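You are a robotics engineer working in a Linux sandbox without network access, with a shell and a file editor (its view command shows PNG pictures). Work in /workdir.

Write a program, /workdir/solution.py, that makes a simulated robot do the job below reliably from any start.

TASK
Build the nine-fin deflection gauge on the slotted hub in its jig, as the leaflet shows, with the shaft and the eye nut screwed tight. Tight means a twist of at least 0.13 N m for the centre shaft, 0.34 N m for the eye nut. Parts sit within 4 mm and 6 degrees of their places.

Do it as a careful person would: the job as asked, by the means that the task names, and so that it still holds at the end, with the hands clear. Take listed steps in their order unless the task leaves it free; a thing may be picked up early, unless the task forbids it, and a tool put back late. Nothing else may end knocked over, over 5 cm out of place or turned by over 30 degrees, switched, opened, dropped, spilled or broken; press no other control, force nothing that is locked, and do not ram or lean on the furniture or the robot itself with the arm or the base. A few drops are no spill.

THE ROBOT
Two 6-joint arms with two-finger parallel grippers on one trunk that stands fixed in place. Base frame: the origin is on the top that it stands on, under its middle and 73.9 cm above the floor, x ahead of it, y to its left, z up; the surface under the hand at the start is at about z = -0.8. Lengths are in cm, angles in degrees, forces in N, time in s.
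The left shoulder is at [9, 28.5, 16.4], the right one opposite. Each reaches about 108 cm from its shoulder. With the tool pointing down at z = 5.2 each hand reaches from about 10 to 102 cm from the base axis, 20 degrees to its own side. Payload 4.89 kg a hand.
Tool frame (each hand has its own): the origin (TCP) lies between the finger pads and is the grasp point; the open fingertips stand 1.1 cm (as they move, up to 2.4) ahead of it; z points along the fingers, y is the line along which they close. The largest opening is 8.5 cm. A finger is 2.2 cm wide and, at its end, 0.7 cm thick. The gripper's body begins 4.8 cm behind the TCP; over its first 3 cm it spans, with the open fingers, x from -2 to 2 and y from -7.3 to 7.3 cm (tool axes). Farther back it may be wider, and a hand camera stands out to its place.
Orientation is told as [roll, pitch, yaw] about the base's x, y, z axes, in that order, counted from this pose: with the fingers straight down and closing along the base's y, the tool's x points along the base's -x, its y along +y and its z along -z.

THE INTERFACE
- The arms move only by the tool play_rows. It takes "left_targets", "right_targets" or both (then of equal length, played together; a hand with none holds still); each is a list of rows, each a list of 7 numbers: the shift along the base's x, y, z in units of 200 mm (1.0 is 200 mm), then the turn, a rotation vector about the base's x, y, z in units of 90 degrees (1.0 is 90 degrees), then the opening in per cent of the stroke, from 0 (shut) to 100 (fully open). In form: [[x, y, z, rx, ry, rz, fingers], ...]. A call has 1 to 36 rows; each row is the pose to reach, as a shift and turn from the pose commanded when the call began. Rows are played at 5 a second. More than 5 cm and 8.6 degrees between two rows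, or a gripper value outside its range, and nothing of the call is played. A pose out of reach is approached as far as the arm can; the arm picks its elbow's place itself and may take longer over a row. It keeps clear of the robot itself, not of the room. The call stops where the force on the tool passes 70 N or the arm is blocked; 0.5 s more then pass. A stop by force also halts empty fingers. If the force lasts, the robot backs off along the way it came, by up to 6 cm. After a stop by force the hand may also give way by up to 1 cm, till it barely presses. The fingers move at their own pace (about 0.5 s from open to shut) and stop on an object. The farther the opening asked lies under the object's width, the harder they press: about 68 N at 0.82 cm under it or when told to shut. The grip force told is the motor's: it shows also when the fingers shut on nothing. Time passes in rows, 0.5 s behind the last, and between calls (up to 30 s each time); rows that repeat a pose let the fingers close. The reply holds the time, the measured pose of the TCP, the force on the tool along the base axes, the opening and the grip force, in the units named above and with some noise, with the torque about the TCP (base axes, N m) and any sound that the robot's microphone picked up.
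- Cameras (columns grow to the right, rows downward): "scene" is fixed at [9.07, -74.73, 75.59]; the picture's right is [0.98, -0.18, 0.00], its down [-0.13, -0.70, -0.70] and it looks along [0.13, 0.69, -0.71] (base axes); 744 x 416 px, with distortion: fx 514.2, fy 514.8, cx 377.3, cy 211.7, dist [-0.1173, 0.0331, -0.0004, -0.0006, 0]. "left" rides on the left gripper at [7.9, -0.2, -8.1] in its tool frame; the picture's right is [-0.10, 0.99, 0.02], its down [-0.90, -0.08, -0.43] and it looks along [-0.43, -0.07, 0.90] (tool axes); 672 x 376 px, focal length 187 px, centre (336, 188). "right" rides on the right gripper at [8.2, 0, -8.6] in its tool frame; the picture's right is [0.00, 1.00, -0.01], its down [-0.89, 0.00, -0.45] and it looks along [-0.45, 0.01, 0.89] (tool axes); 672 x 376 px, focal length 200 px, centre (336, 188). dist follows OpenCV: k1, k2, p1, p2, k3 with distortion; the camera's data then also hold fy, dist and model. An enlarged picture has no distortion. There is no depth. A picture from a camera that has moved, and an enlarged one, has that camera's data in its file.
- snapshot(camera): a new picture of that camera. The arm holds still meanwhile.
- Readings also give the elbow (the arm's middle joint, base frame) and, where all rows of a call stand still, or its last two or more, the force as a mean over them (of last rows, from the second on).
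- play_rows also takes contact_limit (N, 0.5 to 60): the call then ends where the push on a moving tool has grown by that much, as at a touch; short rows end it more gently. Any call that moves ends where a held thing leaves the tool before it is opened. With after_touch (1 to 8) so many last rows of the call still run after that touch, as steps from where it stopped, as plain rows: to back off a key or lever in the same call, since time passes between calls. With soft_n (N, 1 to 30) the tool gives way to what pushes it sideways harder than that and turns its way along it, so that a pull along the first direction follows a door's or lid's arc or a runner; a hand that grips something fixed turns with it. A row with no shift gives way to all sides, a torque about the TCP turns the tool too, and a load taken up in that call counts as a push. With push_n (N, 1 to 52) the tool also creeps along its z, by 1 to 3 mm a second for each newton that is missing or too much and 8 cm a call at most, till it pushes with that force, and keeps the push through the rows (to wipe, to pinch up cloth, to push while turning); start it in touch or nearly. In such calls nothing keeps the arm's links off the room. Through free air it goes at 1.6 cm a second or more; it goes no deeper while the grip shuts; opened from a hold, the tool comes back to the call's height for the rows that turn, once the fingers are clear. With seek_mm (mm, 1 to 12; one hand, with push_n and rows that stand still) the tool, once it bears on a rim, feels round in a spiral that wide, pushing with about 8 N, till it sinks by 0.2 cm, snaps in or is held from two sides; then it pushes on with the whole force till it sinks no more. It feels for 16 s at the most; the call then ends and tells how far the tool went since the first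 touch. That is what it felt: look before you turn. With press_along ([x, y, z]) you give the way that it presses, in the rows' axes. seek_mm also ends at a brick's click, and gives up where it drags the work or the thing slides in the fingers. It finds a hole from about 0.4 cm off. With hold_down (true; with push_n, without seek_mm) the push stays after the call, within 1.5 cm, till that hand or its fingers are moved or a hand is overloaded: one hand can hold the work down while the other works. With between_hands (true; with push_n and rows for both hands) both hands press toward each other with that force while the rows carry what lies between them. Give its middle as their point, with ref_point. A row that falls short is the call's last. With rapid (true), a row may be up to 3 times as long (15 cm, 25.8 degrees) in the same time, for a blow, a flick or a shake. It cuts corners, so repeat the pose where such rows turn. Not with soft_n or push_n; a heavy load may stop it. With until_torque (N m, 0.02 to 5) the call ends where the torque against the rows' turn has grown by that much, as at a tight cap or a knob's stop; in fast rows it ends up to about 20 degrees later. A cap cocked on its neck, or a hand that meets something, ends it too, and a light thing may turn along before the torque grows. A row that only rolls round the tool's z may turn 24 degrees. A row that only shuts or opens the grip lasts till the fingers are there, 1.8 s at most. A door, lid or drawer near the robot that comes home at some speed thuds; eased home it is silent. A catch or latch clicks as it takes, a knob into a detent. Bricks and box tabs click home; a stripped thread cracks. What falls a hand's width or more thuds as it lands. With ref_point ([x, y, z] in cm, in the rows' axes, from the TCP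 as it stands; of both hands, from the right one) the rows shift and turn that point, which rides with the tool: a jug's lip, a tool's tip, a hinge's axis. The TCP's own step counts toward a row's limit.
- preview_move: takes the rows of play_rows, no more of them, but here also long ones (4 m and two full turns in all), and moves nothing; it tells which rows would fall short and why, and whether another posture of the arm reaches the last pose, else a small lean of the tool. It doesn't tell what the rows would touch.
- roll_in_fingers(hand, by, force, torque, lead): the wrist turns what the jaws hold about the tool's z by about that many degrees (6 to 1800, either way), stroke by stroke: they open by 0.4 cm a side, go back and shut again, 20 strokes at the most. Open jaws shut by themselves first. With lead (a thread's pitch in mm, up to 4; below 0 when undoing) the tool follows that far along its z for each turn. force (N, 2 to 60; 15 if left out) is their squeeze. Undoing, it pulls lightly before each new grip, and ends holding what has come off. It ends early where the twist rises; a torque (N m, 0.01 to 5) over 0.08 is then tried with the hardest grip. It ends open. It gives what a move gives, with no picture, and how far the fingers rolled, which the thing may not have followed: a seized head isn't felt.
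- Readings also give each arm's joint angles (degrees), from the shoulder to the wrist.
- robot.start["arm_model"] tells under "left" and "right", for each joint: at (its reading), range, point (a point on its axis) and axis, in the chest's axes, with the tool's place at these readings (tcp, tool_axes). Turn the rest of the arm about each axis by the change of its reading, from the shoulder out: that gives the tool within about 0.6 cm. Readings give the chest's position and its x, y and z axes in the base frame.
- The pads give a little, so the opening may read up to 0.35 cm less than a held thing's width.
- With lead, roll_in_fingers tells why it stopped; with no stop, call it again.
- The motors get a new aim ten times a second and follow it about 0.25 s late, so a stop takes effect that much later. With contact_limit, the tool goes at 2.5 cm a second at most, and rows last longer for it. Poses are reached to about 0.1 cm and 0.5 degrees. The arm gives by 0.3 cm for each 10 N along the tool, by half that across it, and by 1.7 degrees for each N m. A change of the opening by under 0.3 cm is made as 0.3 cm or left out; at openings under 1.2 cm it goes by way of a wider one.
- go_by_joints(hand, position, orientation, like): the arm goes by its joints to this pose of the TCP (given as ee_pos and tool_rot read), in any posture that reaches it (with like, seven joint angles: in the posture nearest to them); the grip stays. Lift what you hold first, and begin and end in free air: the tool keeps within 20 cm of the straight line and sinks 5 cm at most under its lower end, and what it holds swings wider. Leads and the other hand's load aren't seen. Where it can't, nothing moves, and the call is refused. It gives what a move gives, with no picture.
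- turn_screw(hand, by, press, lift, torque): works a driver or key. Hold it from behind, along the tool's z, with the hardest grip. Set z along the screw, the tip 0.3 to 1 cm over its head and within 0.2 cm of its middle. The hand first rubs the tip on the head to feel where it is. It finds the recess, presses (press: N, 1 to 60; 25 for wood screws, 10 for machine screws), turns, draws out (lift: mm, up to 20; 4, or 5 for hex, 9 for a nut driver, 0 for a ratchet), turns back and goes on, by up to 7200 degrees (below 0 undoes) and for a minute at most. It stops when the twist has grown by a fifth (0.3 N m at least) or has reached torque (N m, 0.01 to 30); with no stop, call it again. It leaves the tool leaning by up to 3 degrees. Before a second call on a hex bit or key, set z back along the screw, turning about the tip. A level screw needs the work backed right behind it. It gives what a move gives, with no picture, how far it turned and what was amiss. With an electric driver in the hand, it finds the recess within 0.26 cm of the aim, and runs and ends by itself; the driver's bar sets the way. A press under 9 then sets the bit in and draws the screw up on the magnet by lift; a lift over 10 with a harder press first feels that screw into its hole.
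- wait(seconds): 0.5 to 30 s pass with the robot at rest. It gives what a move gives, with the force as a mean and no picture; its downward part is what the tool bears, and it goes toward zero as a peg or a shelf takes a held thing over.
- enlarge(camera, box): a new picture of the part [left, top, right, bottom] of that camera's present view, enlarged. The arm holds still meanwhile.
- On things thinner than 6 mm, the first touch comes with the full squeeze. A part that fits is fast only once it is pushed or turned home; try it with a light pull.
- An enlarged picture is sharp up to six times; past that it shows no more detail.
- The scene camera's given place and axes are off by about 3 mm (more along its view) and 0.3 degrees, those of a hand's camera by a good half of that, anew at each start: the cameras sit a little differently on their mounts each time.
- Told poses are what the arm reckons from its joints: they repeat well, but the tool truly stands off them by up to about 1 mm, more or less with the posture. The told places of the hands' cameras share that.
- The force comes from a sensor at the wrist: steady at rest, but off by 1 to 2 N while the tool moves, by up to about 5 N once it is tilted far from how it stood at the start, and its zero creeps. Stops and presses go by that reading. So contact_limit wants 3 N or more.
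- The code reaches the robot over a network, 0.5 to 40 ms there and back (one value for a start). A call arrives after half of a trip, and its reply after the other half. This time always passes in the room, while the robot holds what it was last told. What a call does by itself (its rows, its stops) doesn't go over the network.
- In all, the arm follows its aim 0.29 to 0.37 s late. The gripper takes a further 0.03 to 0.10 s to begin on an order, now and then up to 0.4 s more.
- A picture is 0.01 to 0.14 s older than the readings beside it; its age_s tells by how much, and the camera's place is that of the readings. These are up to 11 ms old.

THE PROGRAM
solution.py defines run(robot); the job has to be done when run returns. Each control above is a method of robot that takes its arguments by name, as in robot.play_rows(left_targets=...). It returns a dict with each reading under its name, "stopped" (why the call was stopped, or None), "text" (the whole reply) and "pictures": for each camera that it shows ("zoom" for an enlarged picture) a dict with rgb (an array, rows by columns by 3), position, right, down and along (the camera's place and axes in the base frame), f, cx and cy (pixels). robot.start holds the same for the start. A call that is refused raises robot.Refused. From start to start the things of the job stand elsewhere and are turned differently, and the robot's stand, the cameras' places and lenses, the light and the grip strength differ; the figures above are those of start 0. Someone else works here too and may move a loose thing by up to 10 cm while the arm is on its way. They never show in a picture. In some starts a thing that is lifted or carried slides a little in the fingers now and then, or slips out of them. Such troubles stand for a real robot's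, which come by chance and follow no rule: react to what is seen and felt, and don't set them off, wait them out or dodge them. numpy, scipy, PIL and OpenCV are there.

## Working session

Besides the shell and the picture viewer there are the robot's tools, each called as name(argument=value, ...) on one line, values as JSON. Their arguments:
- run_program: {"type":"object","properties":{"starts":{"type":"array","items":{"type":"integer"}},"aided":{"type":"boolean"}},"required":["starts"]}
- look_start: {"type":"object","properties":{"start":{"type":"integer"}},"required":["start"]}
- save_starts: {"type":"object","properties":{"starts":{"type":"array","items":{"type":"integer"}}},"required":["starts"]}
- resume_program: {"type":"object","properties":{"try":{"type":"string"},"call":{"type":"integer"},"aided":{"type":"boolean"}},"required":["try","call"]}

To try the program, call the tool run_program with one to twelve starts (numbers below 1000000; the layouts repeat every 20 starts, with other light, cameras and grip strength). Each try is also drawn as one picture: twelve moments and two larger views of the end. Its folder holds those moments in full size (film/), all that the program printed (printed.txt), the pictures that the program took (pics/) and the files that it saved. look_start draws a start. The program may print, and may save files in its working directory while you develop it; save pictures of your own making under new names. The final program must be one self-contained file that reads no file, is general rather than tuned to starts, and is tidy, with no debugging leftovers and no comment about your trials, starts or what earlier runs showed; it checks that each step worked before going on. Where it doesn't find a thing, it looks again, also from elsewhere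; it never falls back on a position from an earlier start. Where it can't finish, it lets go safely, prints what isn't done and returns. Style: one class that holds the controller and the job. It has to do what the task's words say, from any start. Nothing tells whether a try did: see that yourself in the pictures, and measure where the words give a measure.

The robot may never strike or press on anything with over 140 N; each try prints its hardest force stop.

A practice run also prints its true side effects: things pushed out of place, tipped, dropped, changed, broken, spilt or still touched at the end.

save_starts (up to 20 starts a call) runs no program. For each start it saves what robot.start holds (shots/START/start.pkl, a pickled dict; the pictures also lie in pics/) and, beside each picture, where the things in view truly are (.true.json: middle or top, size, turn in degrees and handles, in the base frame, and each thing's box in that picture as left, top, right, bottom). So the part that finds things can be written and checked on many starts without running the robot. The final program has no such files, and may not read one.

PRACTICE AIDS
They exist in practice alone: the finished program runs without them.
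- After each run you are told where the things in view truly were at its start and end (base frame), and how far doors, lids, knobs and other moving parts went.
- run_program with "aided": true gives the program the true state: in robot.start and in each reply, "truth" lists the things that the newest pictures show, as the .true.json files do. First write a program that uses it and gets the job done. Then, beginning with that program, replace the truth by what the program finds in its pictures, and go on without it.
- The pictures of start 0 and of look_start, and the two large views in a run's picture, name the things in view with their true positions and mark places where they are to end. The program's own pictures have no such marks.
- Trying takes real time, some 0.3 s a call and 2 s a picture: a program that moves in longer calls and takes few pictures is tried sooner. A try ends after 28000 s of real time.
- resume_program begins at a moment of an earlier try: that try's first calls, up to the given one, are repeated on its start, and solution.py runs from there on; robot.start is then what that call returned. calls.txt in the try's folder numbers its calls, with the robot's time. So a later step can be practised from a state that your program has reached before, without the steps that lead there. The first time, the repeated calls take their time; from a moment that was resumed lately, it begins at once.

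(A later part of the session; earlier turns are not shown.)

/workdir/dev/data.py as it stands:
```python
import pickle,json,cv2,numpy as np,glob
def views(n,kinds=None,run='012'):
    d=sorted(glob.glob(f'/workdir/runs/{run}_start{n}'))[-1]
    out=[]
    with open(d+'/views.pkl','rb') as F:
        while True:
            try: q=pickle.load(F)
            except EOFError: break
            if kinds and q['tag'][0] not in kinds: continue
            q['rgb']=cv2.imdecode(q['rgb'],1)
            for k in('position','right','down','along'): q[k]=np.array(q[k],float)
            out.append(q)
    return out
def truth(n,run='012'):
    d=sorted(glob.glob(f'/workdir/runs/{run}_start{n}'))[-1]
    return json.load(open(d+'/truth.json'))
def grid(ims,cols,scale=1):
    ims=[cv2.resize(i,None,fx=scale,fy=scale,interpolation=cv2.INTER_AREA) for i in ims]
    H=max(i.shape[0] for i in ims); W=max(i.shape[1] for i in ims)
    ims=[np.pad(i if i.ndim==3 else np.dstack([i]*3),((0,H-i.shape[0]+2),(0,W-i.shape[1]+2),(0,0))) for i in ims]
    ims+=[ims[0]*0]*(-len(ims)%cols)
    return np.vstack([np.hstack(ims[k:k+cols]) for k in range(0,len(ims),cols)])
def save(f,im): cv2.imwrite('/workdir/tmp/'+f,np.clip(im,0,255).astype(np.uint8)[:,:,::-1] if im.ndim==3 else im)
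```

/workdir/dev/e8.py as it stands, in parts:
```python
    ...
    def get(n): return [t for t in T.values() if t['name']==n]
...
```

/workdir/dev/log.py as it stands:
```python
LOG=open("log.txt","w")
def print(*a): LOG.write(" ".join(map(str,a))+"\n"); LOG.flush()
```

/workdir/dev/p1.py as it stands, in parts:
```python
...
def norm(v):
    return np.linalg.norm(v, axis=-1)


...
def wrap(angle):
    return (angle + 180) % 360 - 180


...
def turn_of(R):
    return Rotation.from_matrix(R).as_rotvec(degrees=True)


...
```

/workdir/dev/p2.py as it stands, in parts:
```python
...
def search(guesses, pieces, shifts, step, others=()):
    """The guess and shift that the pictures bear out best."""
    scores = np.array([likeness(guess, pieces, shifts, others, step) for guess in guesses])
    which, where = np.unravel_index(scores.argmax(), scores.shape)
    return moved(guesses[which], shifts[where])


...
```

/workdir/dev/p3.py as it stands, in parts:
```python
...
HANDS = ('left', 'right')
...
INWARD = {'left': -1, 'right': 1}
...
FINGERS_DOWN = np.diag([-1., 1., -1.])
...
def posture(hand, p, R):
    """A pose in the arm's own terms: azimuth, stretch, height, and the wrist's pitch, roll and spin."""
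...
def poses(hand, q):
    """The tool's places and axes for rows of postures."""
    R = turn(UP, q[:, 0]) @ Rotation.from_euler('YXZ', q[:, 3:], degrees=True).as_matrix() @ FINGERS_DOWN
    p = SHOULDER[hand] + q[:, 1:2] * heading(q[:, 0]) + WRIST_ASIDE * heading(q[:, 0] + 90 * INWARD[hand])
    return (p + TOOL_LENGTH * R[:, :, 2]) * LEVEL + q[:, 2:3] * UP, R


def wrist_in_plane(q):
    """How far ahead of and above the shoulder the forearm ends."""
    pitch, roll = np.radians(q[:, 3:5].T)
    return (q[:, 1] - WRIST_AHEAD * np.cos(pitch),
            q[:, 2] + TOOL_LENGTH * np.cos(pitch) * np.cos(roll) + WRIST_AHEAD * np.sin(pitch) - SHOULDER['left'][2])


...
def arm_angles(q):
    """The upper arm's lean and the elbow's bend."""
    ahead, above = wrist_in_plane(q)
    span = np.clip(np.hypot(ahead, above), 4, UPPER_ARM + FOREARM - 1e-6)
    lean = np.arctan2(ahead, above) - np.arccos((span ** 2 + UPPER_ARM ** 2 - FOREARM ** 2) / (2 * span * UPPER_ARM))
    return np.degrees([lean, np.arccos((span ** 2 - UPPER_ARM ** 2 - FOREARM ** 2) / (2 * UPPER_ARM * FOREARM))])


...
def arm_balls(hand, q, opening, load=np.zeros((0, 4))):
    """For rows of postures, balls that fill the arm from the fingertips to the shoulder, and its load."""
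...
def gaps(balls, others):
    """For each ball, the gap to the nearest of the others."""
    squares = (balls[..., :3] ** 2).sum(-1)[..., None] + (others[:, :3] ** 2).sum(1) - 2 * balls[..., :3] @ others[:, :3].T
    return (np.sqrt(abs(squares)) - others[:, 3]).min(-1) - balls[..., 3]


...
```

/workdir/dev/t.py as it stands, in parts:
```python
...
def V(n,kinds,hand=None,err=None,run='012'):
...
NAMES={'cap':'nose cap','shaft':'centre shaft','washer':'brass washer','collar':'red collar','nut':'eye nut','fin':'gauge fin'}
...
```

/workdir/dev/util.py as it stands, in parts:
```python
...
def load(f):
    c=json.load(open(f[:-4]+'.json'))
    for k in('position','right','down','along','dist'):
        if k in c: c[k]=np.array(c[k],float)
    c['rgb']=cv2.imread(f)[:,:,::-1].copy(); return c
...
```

View /workdir/tmp/scenes0.png

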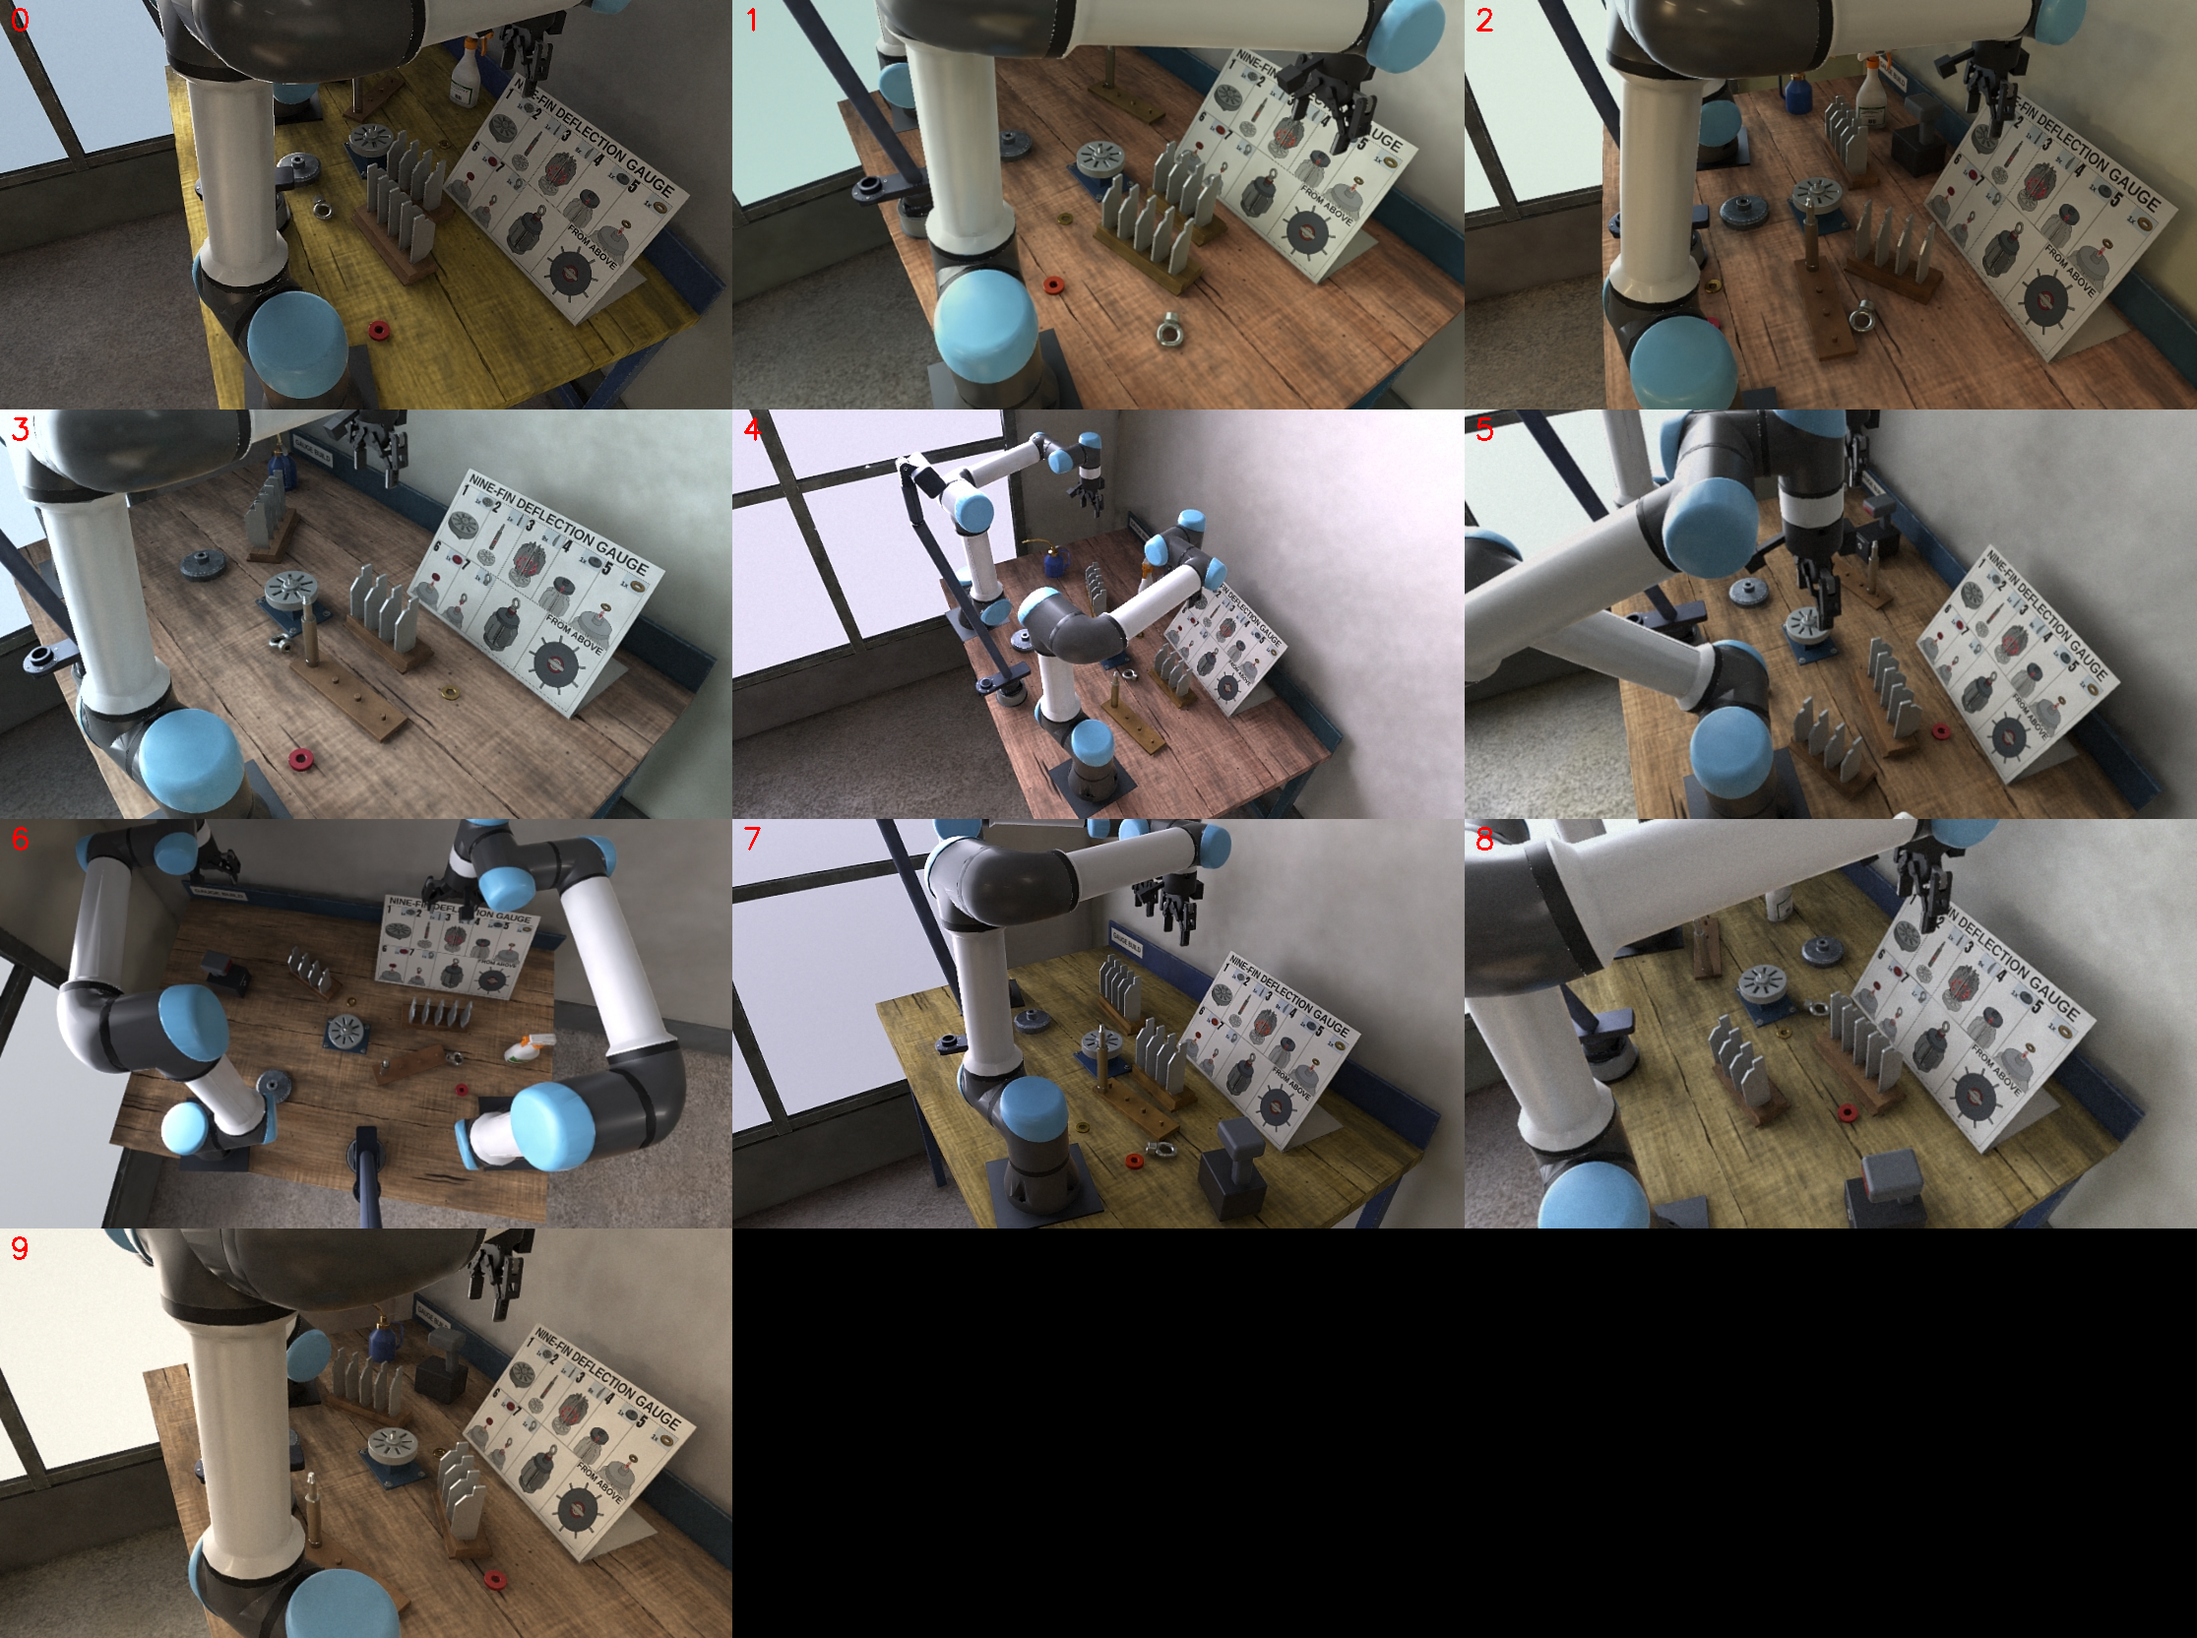

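```bash
cd /workdir && export OMP_NUM_THREADS=1 && cat > tmp/v1.py <<'E'
exec(open('/workdir/dev/t.py').read())
n=int(sys.argv[1]); W=V(n,sys.argv[2].split(','))
save('b.png',grid([v.rgb for v in W[:12]],3,.75))
for t in truth(n):
    if t['name'] not in list(NAMES.values()): print(t['name'],t.get('centre'),t.get('size'),t.get('yaw'),t.get('tilt'))
E
python tmp/v1.py 108 wide
```

```text
bar code scanner [47.4, 47.1, 7.8] [8.2, 10.7, 17.0] -94.0 0
parts board [21.6, 30.6, 0.5] [22.3, 6.2, 2.5] 87.0 0
fin holder [46.8, -14.1, 0.6] [20.4, 7.8, 2.6] 109.0 0
slotted hub [32.6, 9.3, 4.0] [10.1, 10.0, 7.4] -76.0 0
fin holder [26.1, -12.9, 0.6] [16.5, 7.8, 2.6] -68.0 0
```

View /workdir/tmp/b.png

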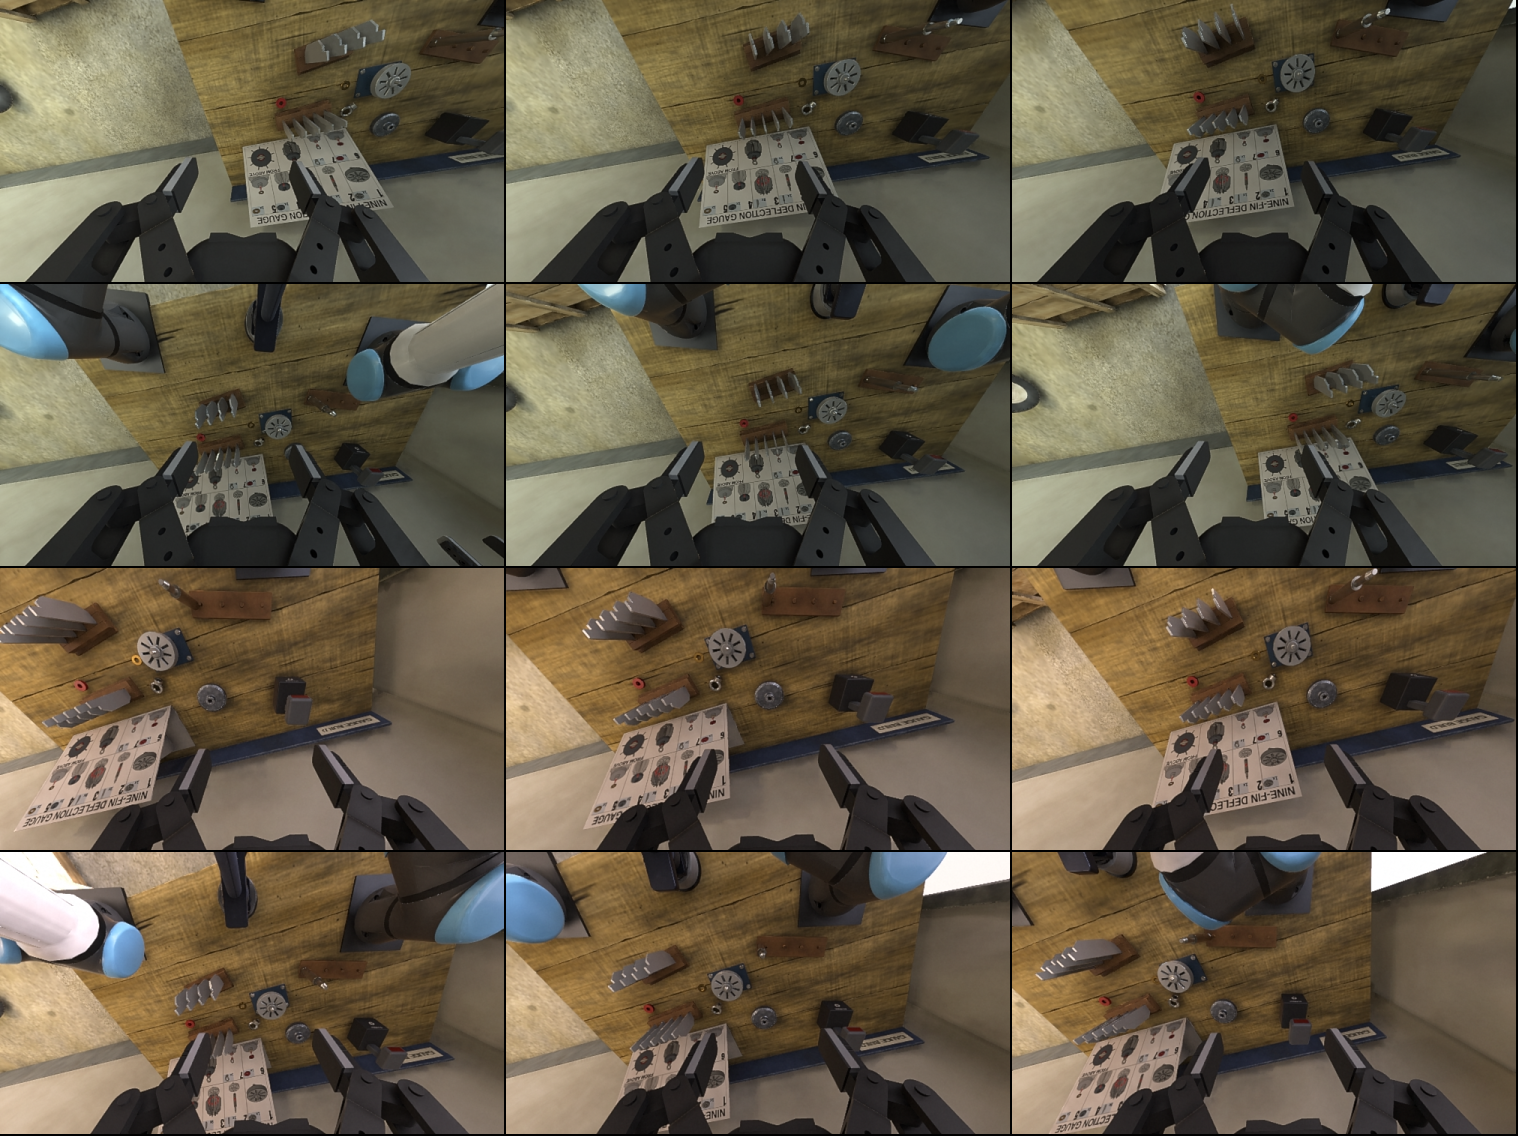

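```bash
cd /workdir && cat > dev/e9.py <<'E'
import pickle
def run(robot):
    st=dict(robot.start)
    def pose(h): return np.array(st[h+'_ee_pos']),Rotation.from_euler('xyz',st[h+'_tool_rot'],degrees=True).as_matrix()@FINGERS_DOWN
    def rows(h,q,g=100):
        p,R=pose(h); P,RR=poses(h,q); return np.c_[(P-p)/20,turn_of(RR@R.T)/90,np.full(len(q),g)].tolist()
    def go(h,q,n=40,g=100):
        Q=np.linspace(posture(h,*pose(h)),q,n+1)[1:]
        for k in range(0,n,20): st.update(robot.play_rows(**{h+'_targets':rows(h,Q[k:k+20],g)}))
        print(h,st['stopped'],st[h+'_joint angles'],st[h+'_ee_pos'],poses(h,Q[-1:])[0],st[h+'_tool_rot'])
    for h in HANDS:
        j=st[h+'_joint angles']; q=posture(h,*pose(h)); print(h,j,q)
        if abs(wrap(j[0]*INWARD[h]-q[0]))>10:
            q=np.array([[j[0]*INWARD[h],12,60,0,0,0.]]); P,R=poses(h,q); a,b=arm_angles(q)[:,0]
            st.update(robot.go_by_joints(hand=h,position=P[0].tolist(),orientation=[0,0,float(q[0,0])],like=[j[0],float(a),0,float(b),float(a+b),90,0])); print(st['text'])
        q=posture(h,*pose(h)); q[2]=max(q[2],42); go(h,q,5); go(h,[0,12,60,0,0,0.])
    r=robot.snapshot(camera='scene'); print(list(r),r['text'])
    r=robot.enlarge(camera='left',box=[300,100,400,200]); print(list(r),r['pictures']['zoom']['rgb'].shape,r['text'])
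    h='right'; q0=np.array([20,35,36,0,0,0.]); go(h,q0,g=60); rng=np.random.default_rng(int(abs(robot.start['left_ee_pos'][0])*100)); out=[]
    for i in range(350):
        q=np.array([rng.uniform(-40,90),rng.uniform(8,32) if i%2 else rng.uniform(30,76),36,rng.uniform(-25,25),rng.uniform(-20,20),rng.uniform(-170,170)])
        if i%2==0: q[0]=rng.uniform(45,85)
        if i%3==0: q[3:5]=0
        if abs(q[0]-20+q[5])>172: continue
        e=q.copy(); e[2]=1.5; Q=np.r_[np.linspace(q0,q,7)[1:],np.linspace(q,e,24)[1:]]
        out.append((Q,robot.preview_move(right_targets=rows(h,Q,60))['text']))
    pickle.dump(out,open('prev.pkl','wb'))
E
cat dev/p1.py dev/p2.py dev/p3.py dev/log.py dev/e9.py > solution.py
```

```text
(no output)
```

run_program(starts=[105,100], aided=true)

```text
start 105: the program ran to its end; ended at 48 s after 329 calls; force stops 0; side effects: none; picture: runs/014_start105/film.png
truly, at the start (base frame, cm): gauge fin middle [37.5, -38.8, 7.2], turned -4.0 degrees; gauge fin middle [37.8, -35.0, 7.2], turned -4.0 degrees; gauge fin middle [38.0, -31.2, 7.2], turned -4.0 degrees; gauge fin middle [38.3, -27.4, 7.2], turned -4.0 degrees; gauge fin middle [38.6, -23.5, 7.2], turned -4.0 degrees; gauge fin middle [19.2, -33.2, 7.2], turned -153.0 degrees; gauge fin middle [21.0, -36.7, 7.2], turned -153.0 degrees; gauge fin middle [22.7, -40.1, 7.2], turned -153.0 degrees; gauge fin middle [24.4, -43.5, 7.2], turned -153.0 degrees; nose cap middle [18.9, 12.3, 1.7], turned 95.0 degrees; brass washer middle [4.0, -25.8, 0.0], turned 125.0 degrees; red collar middle [45.3, -39.5, 0.2], turned 48.0 degrees; centre shaft middle [47.9, 2.1, 8.8], turned -87.0 degrees; eye nut middle [13.5, -18.3, 0.7], turned -83.0 degrees; slotted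 hub middle [28.5, -7.2, 4.3], turned -87.0 degrees; parts board middle [45.6, 7.6, 1.0], turned 112.0 degrees
truly, at the end (base frame, cm): gauge fin middle [37.5, -38.8, 7.2], turned -4.0 degrees; gauge fin middle [37.8, -35.0, 7.2], turned -4.0 degrees; gauge fin middle [38.0, -31.2, 7.2], turned -4.0 degrees; gauge fin middle [38.3, -27.4, 7.2], turned -4.0 degrees; gauge fin middle [38.6, -23.5, 7.2], turned -4.0 degrees; gauge fin middle [19.2, -33.2, 7.2], turned -153.0 degrees; gauge fin middle [21.0, -36.7, 7.2], turned -153.0 degrees; gauge fin middle [22.7, -40.1, 7.2], turned -153.0 degrees; gauge fin middle [24.4, -43.5, 7.2], turned -153.0 degrees; nose cap middle [18.9, 12.3, 1.7], turned 95.0 degrees; brass washer middle [4.0, -25.8, 0.0], turned 125.0 degrees; red collar middle [45.3, -39.5, 0.2], turned 48.0 degrees; centre shaft middle [47.9, 2.1, 8.8], turned -87.0 degrees; eye nut middle [13.5, -18.3, 0.7], turned -83.0 degrees; slotted hub middle [28.5, -7.2, 4.3], turned -87.0 degrees; fin holder middle [36.7, -31.1, 1.0], turned 86.0 degrees

start 100: the program ran to its end; ended at 37 s after 324 calls; force stops 0; side effects: none; picture: runs/014_start100/film.png
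truly, at the start (base frame, cm): gauge fin middle [28.7, -17.6, 6.9], turned 21.0 degrees; gauge fin middle [27.4, -14.0, 6.9], turned 21.0 degrees; gauge fin middle [26.0, -10.4, 6.9], turned 21.0 degrees; gauge fin middle [24.7, -6.8, 6.9], turned 21.0 degrees; gauge fin middle [23.3, -3.3, 6.9], turned 21.0 degrees; gauge fin middle [28.7, 4.7, 6.9], turned -153.0 degrees; gauge fin middle [30.4, 1.2, 6.9], turned -153.0 degrees; gauge fin middle [32.2, -2.2, 6.9], turned -153.0 degrees; gauge fin middle [33.9, -5.6, 6.9], turned -153.0 degrees; brass washer middle [43.6, 17.1, -0.5], turned 125.0 degrees; red collar middle [18.5, -30.0, -0.3], turned 41.0 degrees; centre shaft middle [25.2, 33.0, 8.5], turned 136.0 degrees; eye nut middle [12.4, -0.1, 0.2], turned 14.0 degrees; alcohol spray trigger middle [55.9, 31.4, 17.1], turned to -0.0 degrees (shut 0.0, open 20.0); alcohol spray middle [54.2, 33.8, 10.4], turned 124.0 degrees; leaflet middle [54.7, -13.3, 11.6], turned -70.0 degrees
truly, at the end (base frame, cm): gauge fin middle [28.7, -17.6, 6.9], turned 21.0 degrees; gauge fin middle [27.4, -14.0, 6.9], turned 21.0 degrees; gauge fin middle [26.0, -10.4, 6.9], turned 21.0 degrees; gauge fin middle [24.7, -6.8, 6.9], turned 21.0 degrees; gauge fin middle [23.3, -3.3, 6.9], turned 21.0 degrees; gauge fin middle [28.7, 4.7, 6.9], turned -153.0 degrees; gauge fin middle [30.4, 1.2, 6.9], turned -153.0 degrees; gauge fin middle [32.2, -2.2, 6.9], turned -153.0 degrees; gauge fin middle [33.9, -5.6, 6.9], turned -153.0 degrees; nose cap middle [8.5, 13.3, 1.2], turned 93.0 degrees; brass washer middle [43.6, 17.1, -0.5], turned 125.0 degrees; red collar middle [18.5, -30.0, -0.3], turned 41.0 degrees; centre shaft middle [25.2, 33.0, 8.5], turned 136.0 degrees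; eye nut middle [12.4, -0.1, 0.2], turned 14.0 degrees; leaflet middle [54.7, -13.3, 11.6], turned -70.0 degrees; fin holder middle [24.8, -10.9, 0.5], turned 111.0 degrees
truly, parts that move: alcohol spray trigger turns from 0 (shut) to 20 (open) degrees: -0 at the start, -0 to -0 on the way, -0 at the end
```

```bash
cd /workdir && export OMP_NUM_THREADS=1 && cut -c1-260 runs/014_start105/log.txt | grep -v '^left_\|^right_\|^chest' ; cat > tmp/t10.py <<'E'
exec(open('/workdir/dev/t.py').read())
import re,collections
D=sum((pickle.load(open(f'runs/014_start{n}/prev.pkl','rb')) for n in (100,105)),[])
C=collections.Counter(re.sub(r'[-\d.]+','N',t)[:200] for _,t in D)
for k,v in C.most_common(8): print(v,k)
print([t for _,t in D if 'short' in t][:2])
E
python tmp/t10.py
```

```text
left [40.7, 7.5, 0.0, 77.9, 85.4, 90.0, 40.7] [-40.68647385  54.5910075   37.45         0.           0.
  40.68647385]
left None [40.7, 8.4, 0.0, 70.2, 78.5, 90.0, 40.7] [38.67, -3.78, 42.02] [[38.66 -3.75 42.  ]] [0.0, 0.0, 0.0]
left None [0.0, -30.6, 0.0, 67.7, 37.2, 90.0, 0.0] [18.05, 28.58, 60.03] [[18.  28.6 60. ]] [0.0, 0.0, 0.0]
right [141.5, -73.9, 0.0, 69.1, -4.8, 90.0, 141.5] [-81.41339987  34.09281009  43.04         0.           0.
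  81.41339987]
t: 14.9
right None [141.8, -30.5, 0.0, 67.7, 37.1, 90.2, 0.3] [-11.75, -45.01, 59.99] [[-11.77 -45.    59.99]] [-0.2, 0.2, 141.5]
right None [0.4, -30.8, 0.0, 68.0, 37.4, 90.2, 0.3] [17.96, -28.6, 59.98] [[ 18.  -28.6  60. ]] [-0.2, -0.2, 0.2]
['stopped', 'text', 'taken', 'truth', 'pictures'] taken
['stopped', 'text', '3.76 times; it has an f, cx and cy of its own', 'truth', 'pictures'] (376, 672, 3) 3.76 times; it has an f, cx and cy of its own
right None [19.8, -19.4, 0.0, 104.0, 84.7, 89.9, -0.3] [34.32, -17.46, 35.94] [[ 34.30617181 -17.43741387  36.        ]] [0.1, 0.0, 20.1]
296 every row is in reach
30 right hand would fall short: row N, N, N, N, N, N, N, N, N, N, N, N, N, N, N, N, N, N, N, N, N, N, N, N, N (row N: the arm would meet the other arm; short by N cm and N degrees; no clear posture reach
19 right hand would fall short: row N, N (row N: the arm would meet the robot's body; short by N cm and N degrees; no clear posture reaches the last pose from here; it does with the tool turned by [N, N,
18 right hand would fall short: row N, N, N, N, N, N, N (row N: the arm would meet the robot's body; short by N cm and N degrees; another posture of the arm reaches the last pose)
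17 right hand would fall short: row N, N, N (row N: the arm would meet the robot's body; short by N cm and N degrees; no clear posture reaches the last pose from here; it does with the tool turned by [N,
15 right hand would fall short: row N, N, N, N, N, N, N, N, N, N, N, N, N, N, N, N (row N: the arm would meet the robot's body; short by N cm and N degrees; no clear posture reaches the last pose from he
13 right hand would fall short: row N, N, N, N, N, N, N, N, N, N, N, N, N, N, N (row N: the arm would meet the robot's body; short by N cm and N degrees; no clear posture reaches the last pose from here;
12 right hand would fall short: row N (row N: the arm would meet the robot's body; short by N cm and N degrees; no clear posture reaches the last pose from here; it does with the tool turned by [N, N, N]
["right hand would fall short: row 26, 27, 28, 29 (row 26: the arm would meet the robot's body; short by 0.8 cm and 0.0 degrees; no clear posture reaches the last pose from here)", "right hand would fall short: row 25, 26, 27, 28, 29 (row 25: the arm would meet the robot's body; short by 0.8 cm and 0.0 degrees; another posture of the arm reaches the last pose)"]
```

```bash
cd /workdir && export OMP_NUM_THREADS=1 && cat > tmp/t10.py <<'E'
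exec(open('/workdir/dev/t.py').read())
import re,collections
D=sum((pickle.load(open(f'runs/014_start{n}/prev.pkl','rb')) for n in (100,105)),[])
oth=arm_balls('left',np.array([[0,12,60,0,0,0.]]),8.5)[0][0]
good=[];bad=[]
for Q,t in D:
    m=re.search(r'\(row (\d+): ([^;]*);',t); k=int(m[1])-1 if m else len(Q)
    B=arm_balls('right',Q,5.1)[0]
    own=(norm(B[:,LOWER_ARM,None,:3][:,:37]-B[:,None,TRUNK,:3])-B[:,:37,None,3]-B[:,None,TRUNK,3]).min((1,2))
    F=np.c_[np.hypot(*wrist_in_plane(Q)),own,gaps(B[:,LOWER_ARM],STAND[-3:]).min(1),gaps(B[:,LOWER_ARM],STAND[:-6]).min(1),gaps(B,np.r_[oth,STAND[-6:-3]]).min(1),Q]
    good+=list(F[:k])
    if m: bad.append((F[k],m[2]))
good=np.array(good); print('good min',good[:,:5].min(0),'p1',np.percentile(good[:,:5],1,0))
print(collections.Counter(w for _,w in bad))
Bd=np.array([f for f,_ in bad]); ref=np.array([12,0,0,0,0]); which=(Bd[:,:5]-ref).argmin(1)
for i in range(5):
    s=Bd[which==i]; print(i,len(s),np.percentile(s[:,i],[0,25,50,75,90,100]) if len(s) else '')
    for f in s[np.argsort(-s[:,i])][:6]: print('    ',f.round(1))
E
python tmp/t10.py
```

```text
good min [14.781  0.804  2.505 -3.438 -1.027] p1 [16.512  2.99   4.258 -1.278  2.048]
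Counter({"the arm would meet the robot's body": 245, 'the arm would meet the other arm': 91})
0 86 [13.866 14.134 14.461 14.75  15.003 15.329]
     [ 15.3   4.    3.7   8.7  31.9  36.4  10.1  12.  -15.9  15.1 145.2]
     [ 15.3   3.9   3.7  21.2  39.6  -8.   12.7  10.5  -9.6  19.  -42.8]
     [  15.1    3.8    3.5    8.4   33.9   83.2   16.1   12.   -22.6   13.6 -142.8]
     [  15.1    3.8    3.5   12.2   32.6   32.4   16.2    6.     0.     0.  -126.8]
     [ 15.1   3.8   3.5  22.5  28.7 -31.5  11.9  10.5 -14.8   0.5 106.8]
     [  15.1    3.7    3.4    7.1   25.8   36.9   17.5   10.5  -17.7   19.7 -114.2]
1 98 [-0.182  1.275  1.921  2.32   2.718  3.484]
     [  18.7    3.5    7.1   10.9   34.2   63.7   13.7   10.5    0.     0.  -161.9]
     [  17.9    3.2    6.3   22.7   40.4    0.9   10.5   13.5  -13.4  -11.1 -127.7]
     [ 16.2   3.2   4.6  12.2  35.5  44.8  15.5   7.5   0.    0.  -67.3]
     [  16.8    3.     5.2   18.1   39.5   16.9   11.9   10.5   -8.1    0.6 -164.7]
     [ 30.3   3.    7.8  22.   28.3 -32.1  11.   22.5   0.    0.  116.3]
     [ 23.2   2.9   7.3  14.   38.1  70.1  14.5  15.    0.    0.  108.6]
2 2 [1.761 1.851 1.94  2.03  2.083 2.119]
     [ 28.1   2.4   2.1  14.   39.   61.1  18.2  18.   17.9 -17.2 -39.7]
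     [ 30.1   2.9   1.8  25.1  40.5   6.8  16.2  21.   17.7 -19.6 -22. ]
3 62 [-3.868 -2.568 -1.965 -1.587 -0.573  1.636]
     [56.9 28.2 31.9  1.6  2.2 81.8 57.2 24.   0.   0.  60.7]
     [ 14.4   3.1   2.6   1.3  25.1  63.9  22.    4.5 -22.2  -1.9 -85.5]
     [51.3 28.1 30.8  1.2  1.7 77.8 52.2 24.  -9.7 13.6 79.1]
     [ 53.1  28.2  31.1  -0.2   0.7  83.6  57.2  16.5   0.    0.  -14.8]
     [  49.    27.5   29.8   -0.5   24.7   82.5   31.9   36.     0.     0.  -118.7]
     [  26.7   14.    14.9   -0.5   24.8   83.9   34.     1.5   16.7   -8.3 -142.5]
4 88 [-4.22  -2.05  -0.438  0.526  1.722  3.668]
     [69.2 28.2 34.4 12.3  3.7 76.3 63.5 36.   0.   0.  -6.1]
     [ 51.4  28.1  30.8   2.9   2.4  75.8  53.8  19.5  -1.5   5.1 -62.5]
     [ 52.8  28.2  31.1   9.1   2.2  68.2  53.5  25.5 -13.2  15.2 -18.9]
     [ 58.6  28.2  32.2   6.5   2.2  76.3  57.8  28.5 -12.9  -3.5  15.6]
     [ 69.   28.2  34.3  13.7   2.1  74.   63.   36.    8.6 -16.4  84.3]
     [ 58.6  28.2  32.2   5.9   2.   77.2  58.2  25.5   0.    0.  107.7]
```

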